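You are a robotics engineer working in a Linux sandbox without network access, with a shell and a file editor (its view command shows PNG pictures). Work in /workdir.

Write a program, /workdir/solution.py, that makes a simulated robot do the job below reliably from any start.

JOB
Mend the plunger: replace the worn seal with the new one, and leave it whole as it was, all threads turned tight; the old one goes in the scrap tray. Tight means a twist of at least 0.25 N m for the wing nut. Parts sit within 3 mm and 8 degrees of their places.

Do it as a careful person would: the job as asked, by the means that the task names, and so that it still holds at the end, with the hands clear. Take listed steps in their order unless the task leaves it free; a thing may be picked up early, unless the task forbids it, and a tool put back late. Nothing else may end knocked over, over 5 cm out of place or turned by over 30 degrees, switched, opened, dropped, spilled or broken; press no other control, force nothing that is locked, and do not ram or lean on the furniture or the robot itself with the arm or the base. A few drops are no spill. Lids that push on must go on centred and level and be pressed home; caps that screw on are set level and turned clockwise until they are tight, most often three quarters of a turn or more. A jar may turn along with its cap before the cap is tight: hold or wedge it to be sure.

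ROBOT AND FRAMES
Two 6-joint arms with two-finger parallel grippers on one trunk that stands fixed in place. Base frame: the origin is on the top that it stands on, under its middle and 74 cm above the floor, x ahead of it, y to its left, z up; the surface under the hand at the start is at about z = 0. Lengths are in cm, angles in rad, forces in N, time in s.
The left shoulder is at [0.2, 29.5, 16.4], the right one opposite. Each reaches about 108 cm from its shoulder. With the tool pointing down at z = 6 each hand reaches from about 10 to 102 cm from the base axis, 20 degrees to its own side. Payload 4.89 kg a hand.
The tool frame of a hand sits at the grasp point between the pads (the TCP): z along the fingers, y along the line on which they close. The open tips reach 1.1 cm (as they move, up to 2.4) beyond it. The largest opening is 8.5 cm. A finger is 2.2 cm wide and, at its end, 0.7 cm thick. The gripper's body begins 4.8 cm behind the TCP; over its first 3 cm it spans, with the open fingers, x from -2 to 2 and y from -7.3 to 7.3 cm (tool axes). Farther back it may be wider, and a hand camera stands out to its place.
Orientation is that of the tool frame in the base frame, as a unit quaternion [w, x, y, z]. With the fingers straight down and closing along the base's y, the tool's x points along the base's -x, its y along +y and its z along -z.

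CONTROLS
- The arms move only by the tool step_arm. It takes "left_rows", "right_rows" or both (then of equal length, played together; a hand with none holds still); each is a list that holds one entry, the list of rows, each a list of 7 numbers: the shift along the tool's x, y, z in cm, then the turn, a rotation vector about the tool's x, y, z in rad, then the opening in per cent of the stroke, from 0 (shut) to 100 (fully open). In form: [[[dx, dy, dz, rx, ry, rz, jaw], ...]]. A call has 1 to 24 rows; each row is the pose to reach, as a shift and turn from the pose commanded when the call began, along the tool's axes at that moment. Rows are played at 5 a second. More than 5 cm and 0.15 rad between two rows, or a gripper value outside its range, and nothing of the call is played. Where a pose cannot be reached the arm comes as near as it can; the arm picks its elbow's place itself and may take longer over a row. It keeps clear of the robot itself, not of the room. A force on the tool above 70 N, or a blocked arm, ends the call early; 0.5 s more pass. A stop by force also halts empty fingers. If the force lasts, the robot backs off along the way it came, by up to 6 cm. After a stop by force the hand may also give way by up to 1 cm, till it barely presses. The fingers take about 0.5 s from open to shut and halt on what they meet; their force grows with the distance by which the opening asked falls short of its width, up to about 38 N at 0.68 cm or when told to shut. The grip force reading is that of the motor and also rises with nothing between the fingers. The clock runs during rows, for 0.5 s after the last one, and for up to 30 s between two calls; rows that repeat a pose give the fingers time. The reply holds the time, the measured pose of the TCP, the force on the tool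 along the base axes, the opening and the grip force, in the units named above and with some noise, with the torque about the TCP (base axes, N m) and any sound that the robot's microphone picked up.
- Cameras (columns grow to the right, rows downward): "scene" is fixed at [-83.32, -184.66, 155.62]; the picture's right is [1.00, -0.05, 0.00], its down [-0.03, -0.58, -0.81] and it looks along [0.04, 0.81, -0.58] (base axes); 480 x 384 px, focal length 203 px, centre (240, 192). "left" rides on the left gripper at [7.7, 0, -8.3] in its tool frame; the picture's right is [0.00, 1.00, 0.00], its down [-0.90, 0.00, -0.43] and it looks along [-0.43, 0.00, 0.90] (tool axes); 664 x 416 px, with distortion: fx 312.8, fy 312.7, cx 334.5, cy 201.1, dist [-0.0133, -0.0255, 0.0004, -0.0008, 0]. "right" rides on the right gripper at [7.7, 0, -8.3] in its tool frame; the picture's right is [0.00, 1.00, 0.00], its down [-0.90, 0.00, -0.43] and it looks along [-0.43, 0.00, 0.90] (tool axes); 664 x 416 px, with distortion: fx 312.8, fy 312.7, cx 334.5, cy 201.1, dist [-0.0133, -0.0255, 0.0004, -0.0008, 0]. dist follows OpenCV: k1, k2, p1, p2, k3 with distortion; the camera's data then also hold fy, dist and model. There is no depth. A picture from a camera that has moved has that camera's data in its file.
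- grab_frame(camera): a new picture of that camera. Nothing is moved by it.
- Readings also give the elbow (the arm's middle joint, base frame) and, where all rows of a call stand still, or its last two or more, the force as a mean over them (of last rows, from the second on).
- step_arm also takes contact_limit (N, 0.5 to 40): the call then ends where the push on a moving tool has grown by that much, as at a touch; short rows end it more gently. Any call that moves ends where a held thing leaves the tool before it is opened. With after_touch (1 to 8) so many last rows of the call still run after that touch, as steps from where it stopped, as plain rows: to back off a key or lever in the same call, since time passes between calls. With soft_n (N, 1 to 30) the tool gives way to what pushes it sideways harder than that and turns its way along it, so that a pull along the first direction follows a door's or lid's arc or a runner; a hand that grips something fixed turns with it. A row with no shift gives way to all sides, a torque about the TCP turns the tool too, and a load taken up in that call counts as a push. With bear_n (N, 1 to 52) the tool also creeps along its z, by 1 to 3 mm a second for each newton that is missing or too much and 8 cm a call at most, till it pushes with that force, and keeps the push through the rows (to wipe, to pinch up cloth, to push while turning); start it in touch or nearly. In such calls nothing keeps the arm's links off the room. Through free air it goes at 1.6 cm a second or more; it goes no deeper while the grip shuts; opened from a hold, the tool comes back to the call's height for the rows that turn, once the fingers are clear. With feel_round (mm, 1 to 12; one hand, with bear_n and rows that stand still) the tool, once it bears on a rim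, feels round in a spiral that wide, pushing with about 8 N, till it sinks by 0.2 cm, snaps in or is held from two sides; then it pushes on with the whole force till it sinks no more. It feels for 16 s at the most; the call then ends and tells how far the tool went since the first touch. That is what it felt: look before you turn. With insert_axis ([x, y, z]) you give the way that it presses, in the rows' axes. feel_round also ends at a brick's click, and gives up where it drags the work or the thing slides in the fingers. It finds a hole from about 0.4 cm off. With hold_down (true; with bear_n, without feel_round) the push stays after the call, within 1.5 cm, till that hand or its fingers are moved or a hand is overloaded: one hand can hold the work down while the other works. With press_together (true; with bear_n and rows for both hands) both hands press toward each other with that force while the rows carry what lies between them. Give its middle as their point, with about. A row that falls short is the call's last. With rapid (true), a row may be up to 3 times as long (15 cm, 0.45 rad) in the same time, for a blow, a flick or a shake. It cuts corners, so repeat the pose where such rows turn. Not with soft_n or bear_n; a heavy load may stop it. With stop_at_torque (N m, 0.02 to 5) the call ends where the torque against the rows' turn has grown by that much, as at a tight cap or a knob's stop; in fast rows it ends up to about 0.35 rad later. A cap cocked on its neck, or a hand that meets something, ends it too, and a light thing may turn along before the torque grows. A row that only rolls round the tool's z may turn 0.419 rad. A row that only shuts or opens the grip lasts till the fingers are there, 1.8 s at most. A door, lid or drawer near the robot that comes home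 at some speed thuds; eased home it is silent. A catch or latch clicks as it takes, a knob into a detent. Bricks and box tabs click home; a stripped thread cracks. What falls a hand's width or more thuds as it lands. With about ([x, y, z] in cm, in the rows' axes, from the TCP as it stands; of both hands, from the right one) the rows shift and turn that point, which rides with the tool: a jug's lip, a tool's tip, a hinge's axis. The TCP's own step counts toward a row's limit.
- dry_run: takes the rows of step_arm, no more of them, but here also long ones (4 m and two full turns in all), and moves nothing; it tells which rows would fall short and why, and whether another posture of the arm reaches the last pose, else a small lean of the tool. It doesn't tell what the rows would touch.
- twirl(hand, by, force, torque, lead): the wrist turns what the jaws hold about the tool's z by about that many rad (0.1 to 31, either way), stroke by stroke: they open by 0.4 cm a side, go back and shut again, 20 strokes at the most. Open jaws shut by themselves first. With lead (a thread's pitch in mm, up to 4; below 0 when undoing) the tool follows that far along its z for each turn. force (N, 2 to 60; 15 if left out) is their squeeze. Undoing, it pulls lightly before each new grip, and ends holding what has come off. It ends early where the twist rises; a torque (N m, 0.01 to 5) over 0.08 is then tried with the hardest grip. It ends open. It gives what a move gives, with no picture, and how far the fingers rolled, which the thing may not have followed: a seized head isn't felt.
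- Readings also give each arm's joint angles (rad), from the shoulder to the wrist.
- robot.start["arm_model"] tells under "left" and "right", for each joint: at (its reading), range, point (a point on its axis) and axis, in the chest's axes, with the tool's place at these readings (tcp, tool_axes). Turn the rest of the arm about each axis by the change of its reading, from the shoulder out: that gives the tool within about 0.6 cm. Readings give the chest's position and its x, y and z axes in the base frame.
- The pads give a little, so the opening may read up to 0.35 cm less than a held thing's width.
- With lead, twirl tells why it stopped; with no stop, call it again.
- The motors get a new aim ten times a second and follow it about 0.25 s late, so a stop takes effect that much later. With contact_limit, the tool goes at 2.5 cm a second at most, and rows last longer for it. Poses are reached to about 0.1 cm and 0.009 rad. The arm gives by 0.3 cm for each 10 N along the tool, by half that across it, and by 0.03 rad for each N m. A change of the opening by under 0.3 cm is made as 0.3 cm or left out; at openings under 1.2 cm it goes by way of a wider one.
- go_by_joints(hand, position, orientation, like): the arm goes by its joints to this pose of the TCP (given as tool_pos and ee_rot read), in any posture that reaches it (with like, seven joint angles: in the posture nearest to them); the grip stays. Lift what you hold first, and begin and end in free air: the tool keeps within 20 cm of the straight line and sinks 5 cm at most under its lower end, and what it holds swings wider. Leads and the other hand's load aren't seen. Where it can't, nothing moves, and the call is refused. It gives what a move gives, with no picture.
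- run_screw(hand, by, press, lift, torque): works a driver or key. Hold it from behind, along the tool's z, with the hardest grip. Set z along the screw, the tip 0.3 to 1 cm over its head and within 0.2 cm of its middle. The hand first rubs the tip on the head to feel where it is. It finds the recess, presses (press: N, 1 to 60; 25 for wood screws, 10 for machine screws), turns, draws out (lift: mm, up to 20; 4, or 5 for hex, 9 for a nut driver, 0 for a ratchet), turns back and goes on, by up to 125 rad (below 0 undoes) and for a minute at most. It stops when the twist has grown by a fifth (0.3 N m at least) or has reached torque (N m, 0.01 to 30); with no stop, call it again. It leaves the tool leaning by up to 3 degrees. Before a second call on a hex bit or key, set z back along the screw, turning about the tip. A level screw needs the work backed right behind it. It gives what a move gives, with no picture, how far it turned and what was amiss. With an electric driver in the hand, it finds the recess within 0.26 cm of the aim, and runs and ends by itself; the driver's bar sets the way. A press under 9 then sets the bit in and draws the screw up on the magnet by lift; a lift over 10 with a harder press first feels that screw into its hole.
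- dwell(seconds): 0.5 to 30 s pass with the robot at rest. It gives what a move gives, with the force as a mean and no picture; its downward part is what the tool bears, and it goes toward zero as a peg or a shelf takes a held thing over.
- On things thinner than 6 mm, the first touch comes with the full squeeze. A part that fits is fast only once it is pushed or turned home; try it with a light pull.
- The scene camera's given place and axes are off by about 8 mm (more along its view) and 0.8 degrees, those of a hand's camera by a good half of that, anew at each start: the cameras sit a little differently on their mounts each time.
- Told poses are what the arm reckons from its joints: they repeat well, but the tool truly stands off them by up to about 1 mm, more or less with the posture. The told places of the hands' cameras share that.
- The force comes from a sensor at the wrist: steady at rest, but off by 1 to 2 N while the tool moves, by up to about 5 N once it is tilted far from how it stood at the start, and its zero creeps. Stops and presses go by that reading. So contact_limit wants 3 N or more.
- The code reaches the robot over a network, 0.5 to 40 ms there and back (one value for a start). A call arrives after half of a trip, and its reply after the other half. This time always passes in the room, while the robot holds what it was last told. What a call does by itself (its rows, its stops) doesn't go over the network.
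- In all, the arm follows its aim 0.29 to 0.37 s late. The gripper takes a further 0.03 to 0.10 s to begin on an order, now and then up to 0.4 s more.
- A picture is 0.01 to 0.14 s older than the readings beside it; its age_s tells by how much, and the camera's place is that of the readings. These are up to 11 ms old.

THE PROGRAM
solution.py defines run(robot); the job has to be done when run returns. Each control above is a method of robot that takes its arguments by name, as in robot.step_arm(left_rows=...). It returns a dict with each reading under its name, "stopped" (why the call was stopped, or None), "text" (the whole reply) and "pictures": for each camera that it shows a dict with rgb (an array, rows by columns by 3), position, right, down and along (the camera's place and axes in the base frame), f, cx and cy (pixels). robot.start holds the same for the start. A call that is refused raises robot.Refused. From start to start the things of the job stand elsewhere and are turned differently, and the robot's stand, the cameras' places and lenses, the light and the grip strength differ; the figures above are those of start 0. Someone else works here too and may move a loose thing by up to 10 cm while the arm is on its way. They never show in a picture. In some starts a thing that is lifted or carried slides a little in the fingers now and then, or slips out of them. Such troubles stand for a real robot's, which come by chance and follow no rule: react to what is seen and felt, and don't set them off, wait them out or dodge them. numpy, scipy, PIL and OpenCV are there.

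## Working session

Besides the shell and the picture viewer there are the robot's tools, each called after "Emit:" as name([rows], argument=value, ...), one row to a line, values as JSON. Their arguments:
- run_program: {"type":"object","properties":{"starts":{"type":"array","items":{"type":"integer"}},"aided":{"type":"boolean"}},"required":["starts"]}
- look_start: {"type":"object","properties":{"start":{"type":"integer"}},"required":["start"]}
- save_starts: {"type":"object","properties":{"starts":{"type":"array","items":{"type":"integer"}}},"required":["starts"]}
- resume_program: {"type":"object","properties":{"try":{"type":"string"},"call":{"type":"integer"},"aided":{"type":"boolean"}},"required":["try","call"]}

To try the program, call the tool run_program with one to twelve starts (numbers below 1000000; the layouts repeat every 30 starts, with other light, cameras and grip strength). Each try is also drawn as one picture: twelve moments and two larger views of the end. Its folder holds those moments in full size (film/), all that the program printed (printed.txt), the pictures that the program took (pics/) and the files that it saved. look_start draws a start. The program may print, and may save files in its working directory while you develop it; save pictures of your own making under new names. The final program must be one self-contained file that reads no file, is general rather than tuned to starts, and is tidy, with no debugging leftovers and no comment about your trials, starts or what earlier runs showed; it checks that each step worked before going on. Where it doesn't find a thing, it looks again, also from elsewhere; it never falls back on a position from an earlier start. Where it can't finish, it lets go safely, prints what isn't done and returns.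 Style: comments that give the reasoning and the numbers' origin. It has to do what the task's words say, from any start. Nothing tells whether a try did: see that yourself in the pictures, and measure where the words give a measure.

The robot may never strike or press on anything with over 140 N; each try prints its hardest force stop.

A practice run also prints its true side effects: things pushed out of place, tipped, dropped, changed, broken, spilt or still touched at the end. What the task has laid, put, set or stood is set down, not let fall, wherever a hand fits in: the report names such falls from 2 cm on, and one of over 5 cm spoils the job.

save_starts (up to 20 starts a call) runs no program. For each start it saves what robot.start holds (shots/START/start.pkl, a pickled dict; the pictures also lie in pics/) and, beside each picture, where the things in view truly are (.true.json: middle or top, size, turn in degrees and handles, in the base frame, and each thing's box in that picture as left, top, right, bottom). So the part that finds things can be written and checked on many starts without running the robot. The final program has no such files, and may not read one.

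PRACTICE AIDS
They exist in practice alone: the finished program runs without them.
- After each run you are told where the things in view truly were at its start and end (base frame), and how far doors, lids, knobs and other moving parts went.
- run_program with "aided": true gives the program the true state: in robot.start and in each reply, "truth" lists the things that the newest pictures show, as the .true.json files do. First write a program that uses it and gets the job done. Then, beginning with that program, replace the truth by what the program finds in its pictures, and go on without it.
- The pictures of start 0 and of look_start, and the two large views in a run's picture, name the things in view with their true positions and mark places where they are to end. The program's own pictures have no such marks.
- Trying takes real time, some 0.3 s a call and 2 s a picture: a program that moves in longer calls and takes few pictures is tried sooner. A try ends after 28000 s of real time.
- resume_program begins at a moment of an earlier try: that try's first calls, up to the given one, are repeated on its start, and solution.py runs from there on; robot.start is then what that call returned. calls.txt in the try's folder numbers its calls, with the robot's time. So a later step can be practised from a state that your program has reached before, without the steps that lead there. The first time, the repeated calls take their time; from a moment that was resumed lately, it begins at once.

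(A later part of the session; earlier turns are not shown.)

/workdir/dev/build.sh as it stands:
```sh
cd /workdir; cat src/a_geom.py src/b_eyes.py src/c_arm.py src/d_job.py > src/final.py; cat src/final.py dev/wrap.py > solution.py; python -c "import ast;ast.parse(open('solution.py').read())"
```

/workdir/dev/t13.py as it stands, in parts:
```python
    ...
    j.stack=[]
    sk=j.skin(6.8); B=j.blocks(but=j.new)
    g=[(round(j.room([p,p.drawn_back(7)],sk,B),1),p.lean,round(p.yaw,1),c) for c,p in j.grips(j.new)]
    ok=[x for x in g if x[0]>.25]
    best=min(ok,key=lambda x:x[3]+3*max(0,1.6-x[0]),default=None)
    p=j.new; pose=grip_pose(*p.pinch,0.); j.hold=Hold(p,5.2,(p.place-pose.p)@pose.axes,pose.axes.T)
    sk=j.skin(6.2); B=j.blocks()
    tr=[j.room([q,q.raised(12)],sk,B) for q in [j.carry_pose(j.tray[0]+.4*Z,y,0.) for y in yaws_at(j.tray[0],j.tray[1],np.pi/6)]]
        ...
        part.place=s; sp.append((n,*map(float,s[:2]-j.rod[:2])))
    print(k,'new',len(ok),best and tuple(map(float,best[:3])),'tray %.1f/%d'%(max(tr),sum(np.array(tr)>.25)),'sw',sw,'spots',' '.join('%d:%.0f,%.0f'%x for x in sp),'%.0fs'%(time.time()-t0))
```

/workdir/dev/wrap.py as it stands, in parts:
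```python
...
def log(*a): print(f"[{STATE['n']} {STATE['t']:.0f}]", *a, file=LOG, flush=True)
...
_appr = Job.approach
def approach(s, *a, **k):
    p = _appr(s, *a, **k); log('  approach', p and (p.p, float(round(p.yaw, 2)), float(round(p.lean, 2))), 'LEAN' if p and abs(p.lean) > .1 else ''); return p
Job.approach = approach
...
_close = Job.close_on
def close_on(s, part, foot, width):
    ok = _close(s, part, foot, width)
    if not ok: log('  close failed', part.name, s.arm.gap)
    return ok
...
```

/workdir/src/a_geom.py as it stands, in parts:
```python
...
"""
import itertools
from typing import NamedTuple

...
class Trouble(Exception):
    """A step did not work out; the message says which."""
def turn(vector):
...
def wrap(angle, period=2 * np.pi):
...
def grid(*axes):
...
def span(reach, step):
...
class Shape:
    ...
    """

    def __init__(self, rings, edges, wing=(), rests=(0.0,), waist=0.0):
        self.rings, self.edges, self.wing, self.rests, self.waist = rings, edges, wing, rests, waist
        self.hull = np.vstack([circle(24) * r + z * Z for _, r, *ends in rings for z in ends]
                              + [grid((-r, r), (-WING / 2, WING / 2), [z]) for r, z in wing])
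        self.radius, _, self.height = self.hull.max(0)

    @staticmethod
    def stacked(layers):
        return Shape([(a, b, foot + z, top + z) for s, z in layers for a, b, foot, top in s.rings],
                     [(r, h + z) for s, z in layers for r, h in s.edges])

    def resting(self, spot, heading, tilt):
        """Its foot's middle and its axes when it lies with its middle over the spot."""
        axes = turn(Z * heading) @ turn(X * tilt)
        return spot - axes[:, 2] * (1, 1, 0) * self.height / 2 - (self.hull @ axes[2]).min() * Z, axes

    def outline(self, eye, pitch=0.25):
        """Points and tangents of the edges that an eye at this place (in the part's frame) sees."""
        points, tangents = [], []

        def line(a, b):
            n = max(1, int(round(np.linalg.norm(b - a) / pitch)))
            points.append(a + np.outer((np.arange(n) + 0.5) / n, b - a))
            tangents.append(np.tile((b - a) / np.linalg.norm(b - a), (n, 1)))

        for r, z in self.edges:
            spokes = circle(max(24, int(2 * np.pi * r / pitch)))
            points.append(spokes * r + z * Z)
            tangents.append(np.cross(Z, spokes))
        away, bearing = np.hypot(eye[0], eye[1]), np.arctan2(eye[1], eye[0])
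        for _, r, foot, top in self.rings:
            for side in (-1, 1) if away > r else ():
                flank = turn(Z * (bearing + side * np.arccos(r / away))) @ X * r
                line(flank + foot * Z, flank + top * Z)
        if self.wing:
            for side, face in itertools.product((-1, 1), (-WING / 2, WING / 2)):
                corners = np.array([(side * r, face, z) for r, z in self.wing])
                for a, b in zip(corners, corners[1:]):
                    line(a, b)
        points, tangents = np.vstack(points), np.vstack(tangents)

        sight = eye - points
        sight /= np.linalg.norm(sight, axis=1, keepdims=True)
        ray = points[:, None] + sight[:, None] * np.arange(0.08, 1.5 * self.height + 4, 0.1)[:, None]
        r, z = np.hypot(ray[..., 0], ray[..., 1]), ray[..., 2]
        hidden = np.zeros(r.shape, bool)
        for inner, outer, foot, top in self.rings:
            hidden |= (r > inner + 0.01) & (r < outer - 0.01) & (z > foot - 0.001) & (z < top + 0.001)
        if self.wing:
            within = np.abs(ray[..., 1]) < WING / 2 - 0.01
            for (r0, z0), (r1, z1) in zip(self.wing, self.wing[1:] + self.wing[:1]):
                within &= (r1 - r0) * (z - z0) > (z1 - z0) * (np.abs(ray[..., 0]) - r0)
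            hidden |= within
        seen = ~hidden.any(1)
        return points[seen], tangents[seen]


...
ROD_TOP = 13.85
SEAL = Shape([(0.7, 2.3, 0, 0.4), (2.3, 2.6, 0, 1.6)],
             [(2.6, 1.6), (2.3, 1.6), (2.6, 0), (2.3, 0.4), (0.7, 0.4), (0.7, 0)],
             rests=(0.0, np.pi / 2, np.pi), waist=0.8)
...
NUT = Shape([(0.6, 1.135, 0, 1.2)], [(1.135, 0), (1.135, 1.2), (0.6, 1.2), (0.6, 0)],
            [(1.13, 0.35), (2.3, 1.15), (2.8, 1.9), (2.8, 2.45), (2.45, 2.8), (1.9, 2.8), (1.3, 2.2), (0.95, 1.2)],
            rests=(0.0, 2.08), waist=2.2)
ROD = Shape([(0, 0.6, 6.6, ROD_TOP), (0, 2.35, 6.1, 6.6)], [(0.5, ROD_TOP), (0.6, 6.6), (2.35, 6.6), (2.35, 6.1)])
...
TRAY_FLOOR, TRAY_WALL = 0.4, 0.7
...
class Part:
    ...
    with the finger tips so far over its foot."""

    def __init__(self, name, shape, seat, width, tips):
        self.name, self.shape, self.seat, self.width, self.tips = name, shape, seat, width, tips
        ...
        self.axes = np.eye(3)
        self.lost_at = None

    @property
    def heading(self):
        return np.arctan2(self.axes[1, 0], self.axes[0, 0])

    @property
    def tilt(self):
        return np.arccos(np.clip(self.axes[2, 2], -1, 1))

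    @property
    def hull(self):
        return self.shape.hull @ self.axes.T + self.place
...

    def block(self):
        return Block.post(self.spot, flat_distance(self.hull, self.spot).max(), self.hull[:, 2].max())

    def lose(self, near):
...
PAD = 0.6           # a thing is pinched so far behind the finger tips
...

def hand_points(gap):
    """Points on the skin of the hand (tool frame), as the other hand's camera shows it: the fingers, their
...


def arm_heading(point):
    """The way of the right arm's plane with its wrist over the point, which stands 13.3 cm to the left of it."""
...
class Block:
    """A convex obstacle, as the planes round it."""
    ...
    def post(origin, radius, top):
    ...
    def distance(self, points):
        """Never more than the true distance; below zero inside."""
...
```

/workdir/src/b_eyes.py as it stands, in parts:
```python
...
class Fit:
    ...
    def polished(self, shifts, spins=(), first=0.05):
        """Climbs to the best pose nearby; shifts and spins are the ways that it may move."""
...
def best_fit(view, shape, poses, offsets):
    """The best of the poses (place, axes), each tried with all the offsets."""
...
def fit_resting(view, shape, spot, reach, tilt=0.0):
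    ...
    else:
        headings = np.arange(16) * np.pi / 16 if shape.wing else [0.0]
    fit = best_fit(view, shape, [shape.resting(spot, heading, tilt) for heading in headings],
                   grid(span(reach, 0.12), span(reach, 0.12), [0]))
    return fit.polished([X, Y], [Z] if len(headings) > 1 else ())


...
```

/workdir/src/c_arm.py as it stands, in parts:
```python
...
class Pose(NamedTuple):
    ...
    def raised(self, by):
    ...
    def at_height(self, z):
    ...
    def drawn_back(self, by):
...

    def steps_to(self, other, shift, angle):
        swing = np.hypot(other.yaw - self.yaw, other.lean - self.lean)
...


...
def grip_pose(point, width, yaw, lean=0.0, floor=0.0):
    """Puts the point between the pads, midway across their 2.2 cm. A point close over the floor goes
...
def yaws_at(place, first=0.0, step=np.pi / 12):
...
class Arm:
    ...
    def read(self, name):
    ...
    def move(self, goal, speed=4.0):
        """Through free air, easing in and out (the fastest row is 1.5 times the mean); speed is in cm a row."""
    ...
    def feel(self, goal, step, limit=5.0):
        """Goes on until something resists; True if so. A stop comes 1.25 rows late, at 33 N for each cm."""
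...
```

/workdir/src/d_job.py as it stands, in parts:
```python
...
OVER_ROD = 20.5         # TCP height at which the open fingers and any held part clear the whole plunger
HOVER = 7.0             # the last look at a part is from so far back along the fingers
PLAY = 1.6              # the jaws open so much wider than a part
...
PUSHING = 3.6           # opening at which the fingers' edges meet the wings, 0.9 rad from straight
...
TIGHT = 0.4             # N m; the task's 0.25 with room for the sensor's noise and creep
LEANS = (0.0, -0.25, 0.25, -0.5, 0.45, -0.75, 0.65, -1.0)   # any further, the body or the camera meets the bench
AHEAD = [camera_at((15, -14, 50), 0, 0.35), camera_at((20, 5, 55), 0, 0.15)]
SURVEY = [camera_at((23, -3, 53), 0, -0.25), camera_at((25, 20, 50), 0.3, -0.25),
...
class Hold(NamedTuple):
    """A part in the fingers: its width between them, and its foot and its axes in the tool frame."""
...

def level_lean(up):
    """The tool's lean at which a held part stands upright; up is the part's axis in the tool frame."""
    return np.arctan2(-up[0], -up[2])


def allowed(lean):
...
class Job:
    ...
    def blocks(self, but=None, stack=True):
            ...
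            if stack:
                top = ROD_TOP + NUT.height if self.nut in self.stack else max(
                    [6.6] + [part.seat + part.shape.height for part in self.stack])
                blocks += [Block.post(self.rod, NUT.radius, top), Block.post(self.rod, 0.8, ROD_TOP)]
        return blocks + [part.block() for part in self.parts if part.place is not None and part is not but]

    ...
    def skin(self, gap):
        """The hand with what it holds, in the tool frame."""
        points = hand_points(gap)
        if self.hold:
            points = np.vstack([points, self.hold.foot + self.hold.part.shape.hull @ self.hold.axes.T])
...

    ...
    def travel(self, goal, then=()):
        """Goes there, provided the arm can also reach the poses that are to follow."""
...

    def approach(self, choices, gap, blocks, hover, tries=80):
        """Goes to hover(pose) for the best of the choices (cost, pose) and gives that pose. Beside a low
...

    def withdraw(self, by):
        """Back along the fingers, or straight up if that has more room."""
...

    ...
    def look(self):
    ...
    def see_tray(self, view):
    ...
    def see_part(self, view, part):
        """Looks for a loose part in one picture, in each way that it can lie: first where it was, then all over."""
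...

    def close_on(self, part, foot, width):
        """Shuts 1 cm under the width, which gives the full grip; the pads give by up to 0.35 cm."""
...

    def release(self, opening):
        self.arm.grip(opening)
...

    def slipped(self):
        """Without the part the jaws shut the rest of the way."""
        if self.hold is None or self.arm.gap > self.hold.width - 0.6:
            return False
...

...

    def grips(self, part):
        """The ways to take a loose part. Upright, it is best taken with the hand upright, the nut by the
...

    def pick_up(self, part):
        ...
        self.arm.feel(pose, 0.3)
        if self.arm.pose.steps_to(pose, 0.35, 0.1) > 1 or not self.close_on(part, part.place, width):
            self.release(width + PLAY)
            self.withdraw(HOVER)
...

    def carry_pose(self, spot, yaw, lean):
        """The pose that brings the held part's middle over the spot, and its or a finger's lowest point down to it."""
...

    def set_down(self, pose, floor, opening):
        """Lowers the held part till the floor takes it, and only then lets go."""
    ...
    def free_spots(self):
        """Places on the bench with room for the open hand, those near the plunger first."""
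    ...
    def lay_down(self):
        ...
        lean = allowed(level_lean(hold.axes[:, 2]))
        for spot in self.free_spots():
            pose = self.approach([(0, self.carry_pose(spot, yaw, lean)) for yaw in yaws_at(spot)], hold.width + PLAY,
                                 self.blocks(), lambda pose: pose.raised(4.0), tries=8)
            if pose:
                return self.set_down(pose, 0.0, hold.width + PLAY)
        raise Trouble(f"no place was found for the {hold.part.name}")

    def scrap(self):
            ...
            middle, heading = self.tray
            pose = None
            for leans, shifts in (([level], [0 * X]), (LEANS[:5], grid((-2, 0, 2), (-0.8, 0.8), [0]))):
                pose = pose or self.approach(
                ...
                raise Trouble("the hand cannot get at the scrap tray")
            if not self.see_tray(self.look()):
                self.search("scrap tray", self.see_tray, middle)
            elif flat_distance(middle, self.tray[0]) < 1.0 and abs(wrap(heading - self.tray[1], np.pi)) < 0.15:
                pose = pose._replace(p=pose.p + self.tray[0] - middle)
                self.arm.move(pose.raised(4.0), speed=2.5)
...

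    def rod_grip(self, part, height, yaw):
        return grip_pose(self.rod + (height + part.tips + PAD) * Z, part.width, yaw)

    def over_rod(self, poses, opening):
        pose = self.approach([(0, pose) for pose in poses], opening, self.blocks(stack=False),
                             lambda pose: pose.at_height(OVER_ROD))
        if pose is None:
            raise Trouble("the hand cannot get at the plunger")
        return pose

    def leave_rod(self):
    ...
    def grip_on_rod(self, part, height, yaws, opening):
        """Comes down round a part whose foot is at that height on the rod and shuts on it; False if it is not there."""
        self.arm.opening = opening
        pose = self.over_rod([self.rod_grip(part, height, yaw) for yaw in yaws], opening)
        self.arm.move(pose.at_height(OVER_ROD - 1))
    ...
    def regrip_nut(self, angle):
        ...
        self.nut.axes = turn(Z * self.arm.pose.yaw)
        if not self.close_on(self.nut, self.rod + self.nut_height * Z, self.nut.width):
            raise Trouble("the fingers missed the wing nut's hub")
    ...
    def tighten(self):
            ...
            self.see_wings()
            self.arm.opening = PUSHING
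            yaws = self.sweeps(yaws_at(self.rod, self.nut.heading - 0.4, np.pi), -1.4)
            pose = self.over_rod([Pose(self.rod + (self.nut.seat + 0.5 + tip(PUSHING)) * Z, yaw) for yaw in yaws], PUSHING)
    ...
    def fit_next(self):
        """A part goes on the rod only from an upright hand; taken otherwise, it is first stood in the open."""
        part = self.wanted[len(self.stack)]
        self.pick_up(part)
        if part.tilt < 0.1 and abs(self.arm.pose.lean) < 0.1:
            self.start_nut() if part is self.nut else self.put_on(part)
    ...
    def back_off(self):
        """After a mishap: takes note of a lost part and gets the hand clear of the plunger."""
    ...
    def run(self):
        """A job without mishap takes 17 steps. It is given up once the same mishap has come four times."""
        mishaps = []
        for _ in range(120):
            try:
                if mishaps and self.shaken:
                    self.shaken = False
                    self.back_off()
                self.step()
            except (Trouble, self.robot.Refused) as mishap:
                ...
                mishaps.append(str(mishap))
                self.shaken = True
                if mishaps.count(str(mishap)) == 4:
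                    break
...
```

```bash
cd /workdir; tail -7 /tmp/bash_jobs.1000/0b8470701d6d/stdout | cut -c1-140; python3 - <<'E'
def edit(p):
    global s,path
    path=p; s=open(p).read()
def rep(a,b,n=1):
    global s
    assert s.count(a)==n,(s.count(a),a)
    s=s.replace(a,b)
def between(a,b,new):
    global s
    i=s.index(a); j=s.index(b,i); s=s[:i]+new+s[j:]
def save(): open(path,'w').write(s)

edit('src/a_geom.py')
rep('import itertools\n','import functools\nimport itertools\n')
rep('def hand_points(gap):','@functools.lru_cache(maxsize=None)\ndef hand_points(gap):')
rep('''    def heading(self):
        return np.arctan2(self.axes[1, 0], self.axes[0, 0])
''','''    def heading(self):
        """The way of the line about which it is tilted; the wings lie along it."""
        across = np.cross(Z, self.axes[:, 2]) if self.on_its_side else self.axes[:, 0]
        return np.arctan2(across[1], across[0])

    @property
    def on_its_side(self):
        return np.sin(self.tilt) > 0.1
''')
between('''    @property
    def pinch(self):''','    def block(self):','')
save()

edit('src/b_eyes.py')
rep('''    fit = best_fit(view, shape, [shape.resting(spot, heading, tilt) for heading in headings],
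                   grid(span(reach, 0.12), span(reach, 0.12), [0]))
    return fit.polished([X, Y], [Z] if len(headings) > 1 else ())''','''    step = np.clip(np.linalg.norm(view.eye - spot) / 200, 0.12, 0.2)     # 1.5 px, the width of an edge
    fit = best_fit(view, shape, [shape.resting(spot, heading, tilt) for heading in headings],
                   grid(span(reach, step), span(reach, step), [0]))
    return fit.polished([X, Y], [Z] if len(headings) > 1 else ()) if fit.match > 0.25 else fit''')
save()

edit('src/d_job.py')
rep('''def level_lean(up):
    """The tool's lean at which a held part stands upright; up is the part's axis in the tool frame."""
    return np.arctan2(-up[0], -up[2])
''','''class Choice(NamedTuple):
    """A pose to work at, with the opening that it takes; for a grip, the point that goes between the pads."""
    pose: Pose
    opening: float
    cost: float = 0.0
    point: np.ndarray = None


def level_lean(up):
    """The tool's lean at which a held part stands upright; up is the part's axis in the tool frame.
    No lean helps a part that is held by its faces."""
    return np.arctan2(-up[0], -up[2]) if abs(up[1]) < 0.5 else 0.0
''')
rep('LEANS = (0.0, -0.25, 0.25, -0.5, 0.45, -0.75, 0.65, -1.0)   # any further, the body or the camera meets the bench',
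    'LEANS = (0.0, -0.25, 0.25, -0.5, 0.45, -0.75, 0.65, -1.0)   # any further, the body or the camera meets the bench\nWALL = 0.58             # the seal\'s curved 0.3 cm wall between the flat pads')
rep('''                top = ROD_TOP + NUT.height if self.nut in self.stack else max(
                    [6.6] + [part.seat + part.shape.height for part in self.stack])
                blocks += [Block.post(self.rod, NUT.radius, top), Block.post(self.rod, 0.8, ROD_TOP)]
''','''                blocks += [Block.post(self.rod, radius, top) for _, radius, _, top in ROD.rings]
                blocks += [Block.post(self.rod, part.shape.radius, part.shape.height + (
                    self.nut_height if part is self.nut else part.seat)) for part in self.stack]
''')
between('    def approach(self','    def withdraw(','''    def approach(self, choices, blocks, hover, tries=80):
        """Goes to hover(pose) for the best of the choices and gives that choice. Beside a low cost
        it prefers room round the hand, little turning and what has not gone wrong before."""
        ranked = []
        for choice in choices:
            pose = choice.pose
            room = self.room([pose, hover(pose)], self.skin(choice.opening), blocks)
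            if room > 0.25:
                cost = choice.cost + 3 * max(0, 1.5 - room) + 10 * max(0, 0.7 - room)
                cost += 0.15 * abs(pose.yaw - self.arm.pose.yaw) + 0.2 * abs(pose.yaw - arm_heading(pose.p))
                cost += 2 * sum(pose.steps_to(bad, 2.0, 0.2) == 1 for bad in self.failed)
                ranked.append((cost, len(ranked), choice))
        for _, _, choice in sorted(ranked)[:tries]:
            if not self.hold:
                self.arm.opening = choice.opening
            if self.travel(hover(choice.pose), [choice.pose.raised(-0.3)]):
                self.tried = choice.pose
                return choice
        return None

''')
between('    def close_on(','    def release(','''    def close_on(self, part, foot, point, width):
        """Shuts 1 cm under the width, which gives the full grip; the pads give by up to 0.35 cm.
        The point ends midway between them."""
        self.arm.grip(width - 1.0)
        if not -0.45 < self.arm.gap - width < 0.25:
            return False
        axes = self.arm.axes
        foot = (foot - point) @ axes + (point - self.arm.position) @ axes * (1, 0, 1)
        self.hold = Hold(part, width, foot, axes.T @ part.axes)
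        return True

''')
rep("self.arm.gap > self.hold.width - 0.6:","self.arm.gap > max(0.12, self.hold.width - 0.6):")
between('    def grips(self','    def carry_pose(','''    @staticmethod
    def grips(part):
        """The ways to take a loose part. Upright, it is best taken as on the rod with the hand upright, the nut
        by the hub's flanks between the wings. Toppled, the jaws close along the line that it is to be turned
        about. Where there is no room for that, it is taken by its wall or its faces and moved into the open."""
        shape, place, up, floor = part.shape, part.place, part.axes[:, 2], part.spot[2]
        ways = []       # yaw, point, width, floor, cost
        if part.on_its_side:
            ways += [(yaw, place + shape.waist * up, 2 * shape.radius, floor, 0)
                     for yaw in yaws_at(place, part.heading + np.pi / 2, np.pi)]
            ways += [(yaw, place + shape.height / 2 * up, shape.height, floor, 12)
                     for yaw in yaws_at(place, part.heading, np.pi) if not shape.wing]
        elif part.tilt > 1:
            ways += [(yaw, place + shape.waist * up, 2 * shape.radius, floor, 0) for yaw in yaws_at(place)]
        else:
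            for yaw in yaws_at(place, part.heading if shape.wing else 0.0):
                askew = abs(wrap(yaw - part.heading, np.pi)) if shape.wing else 0.0
                if askew < 0.3:
                    ways.append((yaw, place + (part.tips + PAD) * Z, part.width, floor, 2 * askew))
                elif askew > 1.5:
                    ways.append((yaw, place + shape.waist * Z, 2 * shape.radius, floor, 6))
                ways += [(yaw, place + turn(Z * yaw) @ (0, side * (SEAL.radius - WALL / 2), 1.3), WALL, floor + 0.4, 4)
                         for side in (-1, 1) if shape is SEAL]
        choices = []
        for (yaw, point, width, floor, cost), lean in itertools.product(ways, LEANS):
            pose = grip_pose(point, width, yaw, lean, floor)
            level = level_lean(up @ pose.axes)
            cost += 6 * abs(level - allowed(level)) + abs(lean) * (6 if part.tilt < 0.1 else 1)
            choices.append(Choice(pose, width + PLAY, cost, point))
        return choices

    def pick_up(self, part):
        """Takes a loose part, once a look from close by finds it still where the hand is aimed."""
        for _ in range(5):
            spot = part.spot
            aim = self.approach(self.grips(part), self.blocks(but=part), lambda pose: pose.drawn_back(HOVER))
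            if aim is None or not self.see_part(self.look(), part):
                part.lose(spot)
                raise Trouble(f"the {part.name} " + ("is not where it was" if aim else "lies out of the hand's reach"))
            grip = min((choice for choice in self.grips(part) if choice.opening == aim.opening), default=None,
                       key=lambda choice: aim.pose.distance(choice.pose))
            if grip and aim.pose.distance(grip.pose) < 0.7:
                break
        else:
            raise Trouble(f"the {part.name} does not keep its place")
        self.arm.move(grip.pose.drawn_back(4.0))
        self.arm.feel(grip.pose, 0.3)
        if self.arm.pose.distance(grip.pose) > 0.4 or not self.close_on(part, part.place, grip.point, grip.opening - PLAY):
            self.release(grip.opening)
            self.withdraw(HOVER)
            raise Trouble(f"the {part.name} could not be gripped")
        part.place = None
        self.withdraw(4.0)

''')
between('''        for spot in self.free_spots():
            pose = self.approach''','''        raise Trouble(f"no place''','''        for spot in self.free_spots():
            choices = [Choice(self.carry_pose(spot, yaw, lean), hold.width + PLAY) for yaw in yaws_at(spot)]
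            choice = self.approach(choices, self.blocks(), lambda pose: pose.raised(4.0), tries=8)
            if choice:
                return self.set_down(choice.pose, 0.0, choice.opening)
''')
between('''            pose = None
            for leans''','''            if not self.see_tray(self.look())''','''            choice = None
            for leans, shifts in (([level], [0 * X]), (LEANS[:5], grid((-2, 0, 2), (-0.8, 0.8), [0]))):
                spots = middle + np.array(shifts) @ turn(Z * heading).T + TRAY_FLOOR * Z
                choice = choice or self.approach(
                    [Choice(self.carry_pose(spot, yaw, lean), opening, 6 * abs(lean - level))
                     for spot in spots for lean in leans for yaw in yaws_at(middle, heading, np.pi / 6)],
                    self.blocks(), lambda pose: pose.raised(12.0))
            if choice is None:
                raise Trouble("the hand cannot get at the scrap tray")
''')
rep("pose = pose._replace(p=pose.p + self.tray[0] - middle)","pose = choice.pose._replace(p=choice.pose.p + self.tray[0] - middle)")
rep('''    def rod_grip(self, part, height, yaw):
        return grip_pose(self.rod + (height + part.tips + PAD) * Z, part.width, yaw)
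''','''    def rod_grip(self, part, height, yaw):
        return grip_pose(self.rod + (height + part.tips + PAD) * Z, part.width, yaw)

    def close_on_rod(self, part, height):
        foot = self.rod + height * Z
        return self.close_on(part, foot, foot + (part.tips + PAD) * Z, part.width)
''')
rep('''        pose = self.approach([(0, pose) for pose in poses], opening, self.blocks(stack=False),
                             lambda pose: pose.at_height(OVER_ROD))
        if pose is None:
            raise Trouble("the hand cannot get at the plunger")
        return pose
''','''        choice = self.approach([Choice(pose, opening) for pose in poses], self.blocks(stack=False),
                               lambda pose: pose.at_height(OVER_ROD))
        if choice is None:
            raise Trouble("the hand cannot get at the plunger")
        return choice.pose
''')
rep('''        self.arm.opening = opening
        pose = self.over_rod([self.rod_grip''','''        pose = self.over_rod([self.rod_grip''')
rep('''or not self.close_on(
                part, self.rod + height * Z, part.width):''','''or not self.close_on_rod(part, height):''')
rep("self.close_on(self.nut, self.rod + self.nut_height * Z, self.nut.width)","self.close_on_rod(self.nut, self.nut_height)")
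rep('''            self.arm.opening = PUSHING
''','')
rep("if part.tilt < 0.1 and abs(self.arm.pose.lean) < 0.1:","if part.tilt < 0.1 and abs(self.arm.pose.lean) < 0.1 and np.isclose(self.hold.width, part.width):")
rep('''"""A part goes on the rod only from an upright hand; taken otherwise, it is first stood in the open."""''','''"""A part goes on the rod only from its proper grip; taken otherwise, it is first stood in the open."""''')
rep('''        mishaps = []
        for _ in range(120):
            try:
                if mishaps and self.shaken:
                    self.shaken = False
                    self.back_off()
''','''        mishaps, shaken = [], False
        for _ in range(120):
            try:
                if shaken:
                    shaken = False
                    self.back_off()
''')
rep("                self.shaken = True\n","                shaken = True\n")
rep("        points = hand_points(gap)\n","        points = hand_points(round(gap, 1))\n")
save()

edit('src/c_arm.py')
rep('''    def steps_to(self, other, shift, angle):''','''    def distance(self, other):
        """A turn counts by what it moves a finger 3 cm from the TCP."""
        return np.linalg.norm(other.p - self.p) + 3 * np.hypot(other.yaw - self.yaw, other.lean - self.lean)

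    def steps_to(self, other, shift, angle):''')
save()

edit('dev/wrap.py')
rep("p = _appr(s, *a, **k); log('  approach', p and (p.p, float(round(p.yaw, 2)), float(round(p.lean, 2))), 'LEAN' if p and abs(p.lean) > .1 else ''); return p",
    "c = _appr(s, *a, **k); p = c and c.pose; log('  approach', p and (p.p, float(round(p.yaw, 2)), float(round(p.lean, 2)), float(round(c.opening, 1))), 'LEAN' if p and abs(p.lean) > .1 else ''); return c")
rep('''def close_on(s, part, foot, width):
    ok = _close(s, part, foot, width)''','''def close_on(s, part, foot, point, width):
    ok = _close(s, part, foot, point, width)
    if ok and abs(width - part.width) > .01: log('  NOTE odd grip', width, s.arm.gap)''')
save()
E
sh dev/build.sh; python3 - <<'E'
s=open('/workdir/dev/t13.py').read()
a=s.index("    sk=j.skin(6.8); B"); b=s.index("    sk=j.skin(6.2)")
s=s[:a]+'''    B=j.blocks(but=j.new)
    g=[(round(j.room([c.pose,c.pose.drawn_back(7)],j.skin(c.opening),B),1),c.pose.lean,round(c.opening,1),c.cost) for c in j.grips(j.new)]
    ok=[x for x in g if x[0]>.25]
    best=min(ok,key=lambda x:x[3]+3*max(0,1.5-x[0])+10*max(0,.7-x[0]),default=None)
    p=j.new; pose=grip_pose(p.place+1.15*Z,5.2,0.); j.hold=Hold(p,5.2,(p.place-pose.p)@pose.axes,pose.axes.T)
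'''+s[b:]
s=s.replace(",'sw',sw,'spots',' '.join('%d:%.0f,%.0f'%x for x in sp)",",[x[0] for x in sp]")
open('/workdir/dev/t13.py','w').write(s)
E
python3 dev/t13.py
```

```text
23 P0.77 [0.1  0.71] [-0.07 -0.11] t0.0 w0.59 0.84/124 0.31/2 0.79/74 | [-0.03 -0.13] t0.0 w0.57 0.87/131 0.07/-18 0.78/72 16s
24 P0.75 [0.14 0.71] [0.13 0.21] t0.0 w0.63 0.88/139 0.19/-9 0.87/88 | [-0.04  0.09] t0.0 w0.59 0.90/139 -0.03/-26 0.84/82 16s
25 P0.75 [0.16 0.75] [0.09 0.03] t0.0 w0.62 0.87/132 0.05/-19 0.86/86 | [0.01 0.01] t0.0 w0.61 0.88/136 0.08/-17 0.80/76 19s
26 P0.72 [0.12 0.71] [-0.13  0.12] t0.0 w0.63 0.85/128 0.31/2 0.83/80 | [-0.12 -0.03] t0.0 w0.60 0.87/131 0.08/-17 0.85/83 21s
27 P0.51 [0.16 0.73] [0.07 0.17] t0.0 w0.51 0.87/131 0.15/-12 0.85/84 | [ 0.07 -0.03] t0.0 w0.56 0.88/133 0.04/-20 0.80/74 15s
28 P0.79 [0.03 0.64] [0.24 0.09] t0.0 w0.47 0.84/126 0.30/-0 0.82/80 | [ 0.04 -0.07] t0.0 w0.50 0.88/133 0.18/-10 0.80/75 15s
29 P0.76 [0.11 0.69] [0.05 0.07] t0.0 w0.52 0.85/128 0.07/-18 0.84/83 | [-0.02 -0.05] t0.0 w0.49 0.87/132 0.03/-21 0.77/70 17s
0 new 349 (2.0, 0.0, 6.8) tray 1.6/10 [0, 0, 0, 0] 5s
1 new 434 (3.9, 0.0, 6.8) tray 1.6/11 [0, 0, 0, 0] 4s
2 new 361 (2.5, 0.0, 6.8) tray 1.6/11 [0, 0, 0, 0] 5s
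3 new 399 (6.4, 0.0, 6.8) tray 1.6/11 [0, 0, 0, 0] 4s
4 new 405 (6.6, 0.0, 6.8) tray 1.6/10 [0, 0, 0, 0] 5s
5 new 393 (3.7, 0.0, 6.8) tray 1.6/11 [0, 0, 0, 0] 5s
6 new 356 (1.7, 0.0, 6.8) tray 1.6/11 [0, 0, 0, 0] 4s
7 new 397 (3.8, 0.0, 6.8) tray 1.6/10 [0, 0, 0, 0] 4s
8 new 414 (8.1, 0.0, 6.8) tray 1.6/11 [0, 0, 0, 0] 4s
9 new 249 (1.7, 0.0, 6.8) tray 1.6/11 [0, 0, 0, 0] 4s
10 new 406 (1.8, 0.0, 6.8) tray 1.6/11 [0, 0, 0, 0] 4s
11 new 414 (3.4, 0.0, 6.8) tray 1.6/10 [0, 0, 0, 0] 4s
12 new 418 (8.0, 0.0, 6.8) tray 1.6/11 [0, 0, 0, 0] 4s
13 new 343 (2.2, 0.0, 6.8) tray 1.6/10 [0, 0, 0, 0] 4s
14 new 299 (3.1, 0.0, 6.8) tray 1.6/11 [0, 0, 0, 0] 4s
15 new 441 (9.7, 0.0, 6.8) tray 1.6/11 [0, 0, 0, 0] 4s
16 new 444 (6.7, 0.0, 6.8) tray 1.6/11 [0, 0, 0, 0] 4s
17 new 384 (1.8, 0.0, 6.8) tray 1.6/11 [0, 0, 0, 1] 5s
18 new 219 (1.5, 0.0, 6.8) tray 1.6/11 [0, 0, 0, 0] 5s
19 new 374 (7.0, 0.0, 6.8) tray 1.6/11 [0, 0, 0, 0] 4s
20 new 338 (2.6, 0.0, 6.8) tray 1.6/11 [0, 0, 0, 0] 4s
21 new 384 (3.8, 0.0, 6.8) tray 1.6/10 [0, 0, 0, 0] 4s
22 new 431 (3.9, 0.0, 6.8) tray 1.6/11 [0, 0, 0, 0] 4s
23 new 293 (1.5, 0.0, 6.8) tray 1.6/10 [0, 1, 0, 1] 4s
24 new 196 (2.0, 0.0, 6.8) tray 1.6/11 [0, 0, 0, 0] 4s
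25 new 274 (1.5, 0.0, 6.8) tray 1.6/11 [0, 0, 0, 0] 5s
26 new 272 (1.8, 0.0, 6.8) tray 1.6/11 [0, 0, 0, 0] 4s
27 new 363 (2.3, 0.0, 6.8) tray 1.6/10 [0, 0, 1, 1] 4s
28 new 33 (1.0, 0.45, 2.2) tray 1.6/9 [0, 0, 0, 1] 4s
29 new 412 (3.9, 0.0, 6.8) tray 1.6/10 [0, 0, 0, 0] 4s
```

```bash
cd /workdir; sed -i 's/def approach(self, choices, blocks, hover, tries=80):/def approach(self, choices, blocks, hover, tries=None):/' src/d_job.py; sh dev/build.sh
```

```text
(no output)
```

Emit:
run_program(starts=[4,7,14,18,19,23,24,28], aided=true)

```text
start 4: the program ran to its end; ended at 625 s after 305 calls; force stops 0; side effects: none; picture: runs/026_start4/film.png
truly, at the start (base frame, cm): new seal middle [20.7, -27.0, 0.8], turned -176.0 degrees; brass spacer middle [15.0, -2.0, 8.4], turned -90.0 degrees; seal middle [15.0, -2.0, 10.6], turned -90.0 degrees; follower middle [15.0, -2.0, 11.5], turned -90.0 degrees; wing nut middle [15.0, -2.0, 14.2], turned -90.0 degrees; worn seal middle [15.0, -2.0, 7.4], turned -90.0 degrees; scrap tray top [5.8, 19.1, 0.4], turned -60.0 degrees; leaflet middle [41.9, -6.5, 13.3], turned -83.0 degrees
truly, at the end (base frame, cm): new seal middle [14.9, -1.9, 7.4], turned -146.0 degrees; brass spacer middle [15.0, -2.1, 8.4], turned -92.0 degrees; seal middle [15.0, -1.9, 10.6], turned -90.0 degrees; follower middle [15.1, -2.0, 11.5], turned -87.0 degrees; wing nut middle [24.1, -13.4, 1.4], turned -119.0 degrees; worn seal middle [5.0, 18.8, 1.2], turned -122.0 degrees; scrap tray top [5.8, 19.1, 0.4], turned -60.0 degrees; scrap tray middle [5.8, 19.1, 1.2], turned -60.0 degrees
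Mishap: the follower slipped out
Mishap: the follower is not where it was
Mishap: the follower lies out of the hand's reach
Mishap: the follower lies out of the hand's reach
Mishap: the follower lies out of the hand's reach
Mishap: the follower lies out of the hand's reach
Not done: the plunger is not rebuilt on the new seal; the wing nut is not tightened; the last look is lacking.

start 7: the program ran to its end; ended at 719 s after 341 calls; force stops 0; side effects: none; picture: runs/026_start7/film.png
truly, at the start (base frame, cm): brass spacer middle [25.0, -7.0, 8.4], turned -90.0 degrees; seal middle [25.0, -7.0, 10.6], turned -90.0 degrees; follower middle [25.0, -7.0, 11.5], turned -90.0 degrees; wing nut middle [25.0, -7.0, 14.2], turned -90.0 degrees; worn seal middle [25.0, -7.0, 7.4], turned -90.0 degrees; scrap tray top [30.5, 18.9, 0.4], turned -110.0 degrees; leaflet middle [46.1, -28.6, 13.3], turned -88.0 degrees
truly, at the end (base frame, cm): new seal middle [25.0, -7.0, 7.4], turned -69.0 degrees; brass spacer middle [25.0, -7.0, 8.4], turned -76.0 degrees; seal middle [25.0, -7.0, 10.6], turned -91.0 degrees; follower middle [25.0, -6.9, 11.5], turned -105.0 degrees; wing nut middle [25.0, -7.0, 14.2], turned 92.0 degrees; worn seal middle [30.5, 19.1, 1.2], turned -126.0 degrees; scrap tray top [30.5, 18.9, 0.4], turned -110.0 degrees; leaflet middle [46.1, -28.6, 13.3], turned -88.0 degrees; scrap tray middle [30.5, 18.9, 1.2], turned -110.0 degrees
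Mishap: the rows must be a list of 1 to 24 entries
Mishap: the rows must be a list of 1 to 24 entries
Mishap: the rows must be a list of 1 to 24 entries
Mishap: the rows must be a list of 1 to 24 entries
Not done: the wing nut is not tightened; the last look is lacking.

start 14: the program ran to its end; ended at 760 s after 400 calls; force stops 0; side effects: none; picture: runs/026_start14/film.png
truly, at the start (base frame, cm): brass spacer middle [30.0, -12.0, 8.4], turned -90.0 degrees; seal middle [30.0, -12.0, 10.6], turned -90.0 degrees; follower middle [30.0, -12.0, 11.5], turned -90.0 degrees; wing nut middle [30.0, -12.0, 14.2], turned -90.0 degrees; worn seal middle [30.0, -12.0, 7.4], turned -90.0 degrees; scrap tray top [43.7, 18.4, 0.4], turned -111.0 degrees; scrap tray middle [43.7, 18.4, 1.2], turned -111.0 degrees; leaflet middle [57.7, -22.0, 13.3], turned -98.0 degrees
truly, at the end (base frame, cm): new seal middle [30.0, -11.9, 7.4], turned 176.0 degrees; brass spacer middle [29.9, -12.0, 8.4], turned -92.0 degrees; seal middle [29.9, -11.9, 10.6], turned -91.0 degrees; follower middle [29.9, -12.0, 11.5], turned -91.0 degrees; wing nut middle [30.0, -12.0, 14.2], turned 106.0 degrees; worn seal middle [43.8, 18.3, 1.2], turned -112.0 degrees; scrap tray top [43.7, 18.4, 0.4], turned -111.0 degrees; leaflet middle [57.7, -22.0, 13.3], turned -98.0 degrees; scrap tray middle [43.7, 18.4, 1.2], turned -111.0 degrees
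Mishap: the rows must be a list of 1 to 24 entries
Mishap: the rows must be a list of 1 to 24 entries
Mishap: the rows must be a list of 1 to 24 entries
Mishap: the rows must be a list of 1 to 24 entries
Not done: the wing nut is not tightened; the last look is lacking.

start 18: the program ran to its end; ended at 849 s after 400 calls; force stops 0; side effects: none; picture: runs/026_start18/film.png
truly, at the start (base frame, cm): new seal middle [20.9, 2.3, 0.8], turned -118.0 degrees; brass spacer middle [30.0, 3.0, 8.4], turned -90.0 degrees; seal middle [30.0, 3.0, 10.6], turned -90.0 degrees; follower middle [30.0, 3.0, 11.5], turned -90.0 degrees; wing nut middle [30.0, 3.0, 14.2], turned -90.0 degrees; worn seal middle [30.0, 3.0, 7.4], turned -90.0 degrees; scrap tray top [26.9, 38.5, 0.4], turned -105.0 degrees; leaflet middle [49.7, -4.1, 13.3], turned -79.0 degrees
truly, at the end (base frame, cm): new seal middle [30.0, 3.1, 7.4], turned -103.0 degrees; brass spacer middle [29.9, 3.0, 8.4], turned -75.0 degrees; seal middle [30.0, 3.1, 10.6], turned -85.0 degrees; follower middle [30.0, 3.0, 11.5], turned -89.0 degrees; wing nut middle [30.0, 3.0, 14.2], turned -45.0 degrees; worn seal middle [26.7, 38.5, 1.2], turned -135.0 degrees; scrap tray top [26.9, 38.5, 0.4], turned -105.0 degrees; leaflet middle [49.7, -4.1, 13.3], turned -79.0 degrees; scrap tray middle [26.9, 38.5, 1.2], turned -105.0 degrees
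Mishap: the right arm did not get to [ 29.9 -10.4   6.6]
Mishap: the rows must be a list of 1 to 24 entries
Mishap: the rows must be a list of 1 to 24 entries
Mishap: the rows must be a list of 1 to 24 entries
Mishap: the rows must be a list of 1 to 24 entries
Not done: the wing nut is not tightened; the last look is lacking.

start 19: the program ran to its end; ended at 854 s after 386 calls; force stops 0; side effects: none; picture: runs/026_start19/film.png
truly, at the start (base frame, cm): new seal middle [13.0, -22.2, 0.8], turned -66.0 degrees; seal middle [15.0, 3.0, 10.6], turned -90.0 degrees; follower middle [15.0, 3.0, 11.5], turned -90.0 degrees; wing nut middle [15.0, 3.0, 14.2], turned -90.0 degrees; scrap tray top [6.0, 22.1, 0.4], turned -68.0 degrees; leaflet middle [39.0, -1.4, 13.3], turned -100.0 degrees
truly, at the end (base frame, cm): new seal middle [15.1, 3.0, 7.4], turned -36.0 degrees; seal middle [15.0, 2.9, 10.6], turned -101.0 degrees; follower middle [15.1, 3.0, 11.5], turned -74.0 degrees; wing nut middle [15.0, 3.0, 14.2], turned 131.0 degrees; worn seal middle [6.0, 22.0, 1.2], turned -96.0 degrees; scrap tray top [6.0, 22.1, 0.4], turned -68.0 degrees; leaflet middle [39.0, -1.4, 13.3], turned -100.0 degrees; scrap tray middle [6.0, 22.1, 1.2], turned -68.0 degrees
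Mishap: the upper seal did not go down on its seat
Mishap: the rows must be a list of 1 to 24 entries
Mishap: the rows must be a list of 1 to 24 entries
Mishap: the rows must be a list of 1 to 24 entries
Mishap: the rows must be a list of 1 to 24 entries
Not done: the wing nut is not tightened; the last look is lacking.

start 23: the program ran to its end; ended at 765 s after 344 calls; force stops 0; side effects: none; picture: runs/026_start23/film.png
truly, at the start (base frame, cm): brass spacer middle [20.0, -12.0, 8.4], turned -90.0 degrees; seal middle [20.0, -12.0, 10.6], turned -90.0 degrees; follower middle [20.0, -12.0, 11.5], turned -90.0 degrees; wing nut middle [20.0, -12.0, 14.2], turned -90.0 degrees; worn seal middle [20.0, -12.0, 7.4], turned -90.0 degrees; scrap tray top [29.2, -7.2, 0.4], turned 96.0 degrees; leaflet middle [48.7, -25.4, 13.3], turned -93.0 degrees; scrap tray middle [29.2, -7.2, 1.2], turned 96.0 degrees
truly, at the end (base frame, cm): new seal middle [20.1, -11.9, 7.4], turned -164.0 degrees; brass spacer middle [20.0, -12.0, 8.4], turned -90.0 degrees; seal middle [20.0, -11.9, 10.6], turned -91.0 degrees; follower middle [20.0, -11.9, 11.5], turned -78.0 degrees; wing nut middle [20.0, -12.0, 14.2], turned 91.0 degrees; worn seal middle [29.2, -7.3, 1.2], turned -159.0 degrees; scrap tray top [29.2, -7.2, 0.4], turned 96.0 degrees; scrap tray middle [29.2, -7.2, 1.2], turned 96.0 degrees; leaflet middle [48.7, -25.4, 13.3], turned -93.0 degrees
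Mishap: the rows must be a list of 1 to 24 entries
Mishap: the rows must be a list of 1 to 24 entries
Mishap: the rows must be a list of 1 to 24 entries
Mishap: the rows must be a list of 1 to 24 entries
Not done: the wing nut is not tightened; the last look is lacking.

start 24: the program ran to its end; ended at 783 s after 369 calls; force stops 0; side effects: none; picture: runs/026_start24/film.png
truly, at the start (base frame, cm): brass spacer middle [30.0, -12.0, 8.4], turned -90.0 degrees; seal middle [30.0, -12.0, 10.6], turned -90.0 degrees; worn seal middle [30.0, -12.0, 7.4], turned -90.0 degrees; scrap tray top [43.1, 21.7, 0.4], turned -81.0 degrees; leaflet middle [49.9, -20.8, 13.3], turned -84.0 degrees; scrap tray middle [43.1, 21.7, 1.2], turned -81.0 degrees
truly, at the end (base frame, cm): new seal middle [30.0, -11.9, 7.4], turned 51.0 degrees; seal middle [30.0, -12.0, 10.6], turned -93.0 degrees; follower middle [30.0, -11.9, 11.5], turned -91.0 degrees; wing nut middle [30.0, -12.0, 14.2], turned 107.0 degrees; worn seal middle [43.1, 21.6, 1.2], turned -80.0 degrees; scrap tray top [43.1, 21.7, 0.4], turned -81.0 degrees; leaflet middle [49.9, -20.8, 13.3], turned -84.0 degrees; scrap tray middle [43.1, 21.7, 1.2], turned -81.0 degrees
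Mishap: the right arm did not get to [ 12.  -12.   20.5]
Mishap: the right arm did not get to [30.1  1.7  6.6]
Mishap: the rows must be a list of 1 to 24 entries
Mishap: the rows must be a list of 1 to 24 entries
Mishap: the rows must be a list of 1 to 24 entries
Mishap: the rows must be a list of 1 to 24 entries
Not done: the wing nut is not tightened; the last look is lacking.

start 28: the program ran to its end; ended at 1520 s after 835 calls; force stops 0; side effects: none; picture: runs/026_start28/film.png
truly, at the start (base frame, cm): scrap tray top [21.2, 31.9, 0.4], turned -98.0 degrees; leaflet middle [44.1, -22.1, 13.3], turned -72.0 degrees
truly, at the end (base frame, cm): brass spacer middle [29.9, 14.9, 1.4], turned -100.0 degrees; follower middle [19.4, 12.0, 1.3], turned -90.0 degrees; wing nut middle [31.5, 4.5, 1.4], turned -122.0 degrees; worn seal middle [21.2, 31.9, 1.2], turned -113.0 degrees; scrap tray top [21.2, 31.9, 0.4], turned -98.0 degrees; scrap tray middle [21.2, 31.9, 1.2], turned -98.0 degrees; leaflet middle [44.1, -22.1, 13.3], turned -72.0 degrees
Not done: the plunger is not rebuilt on the new seal; the wing nut is not tightened; the last look is lacking.
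```

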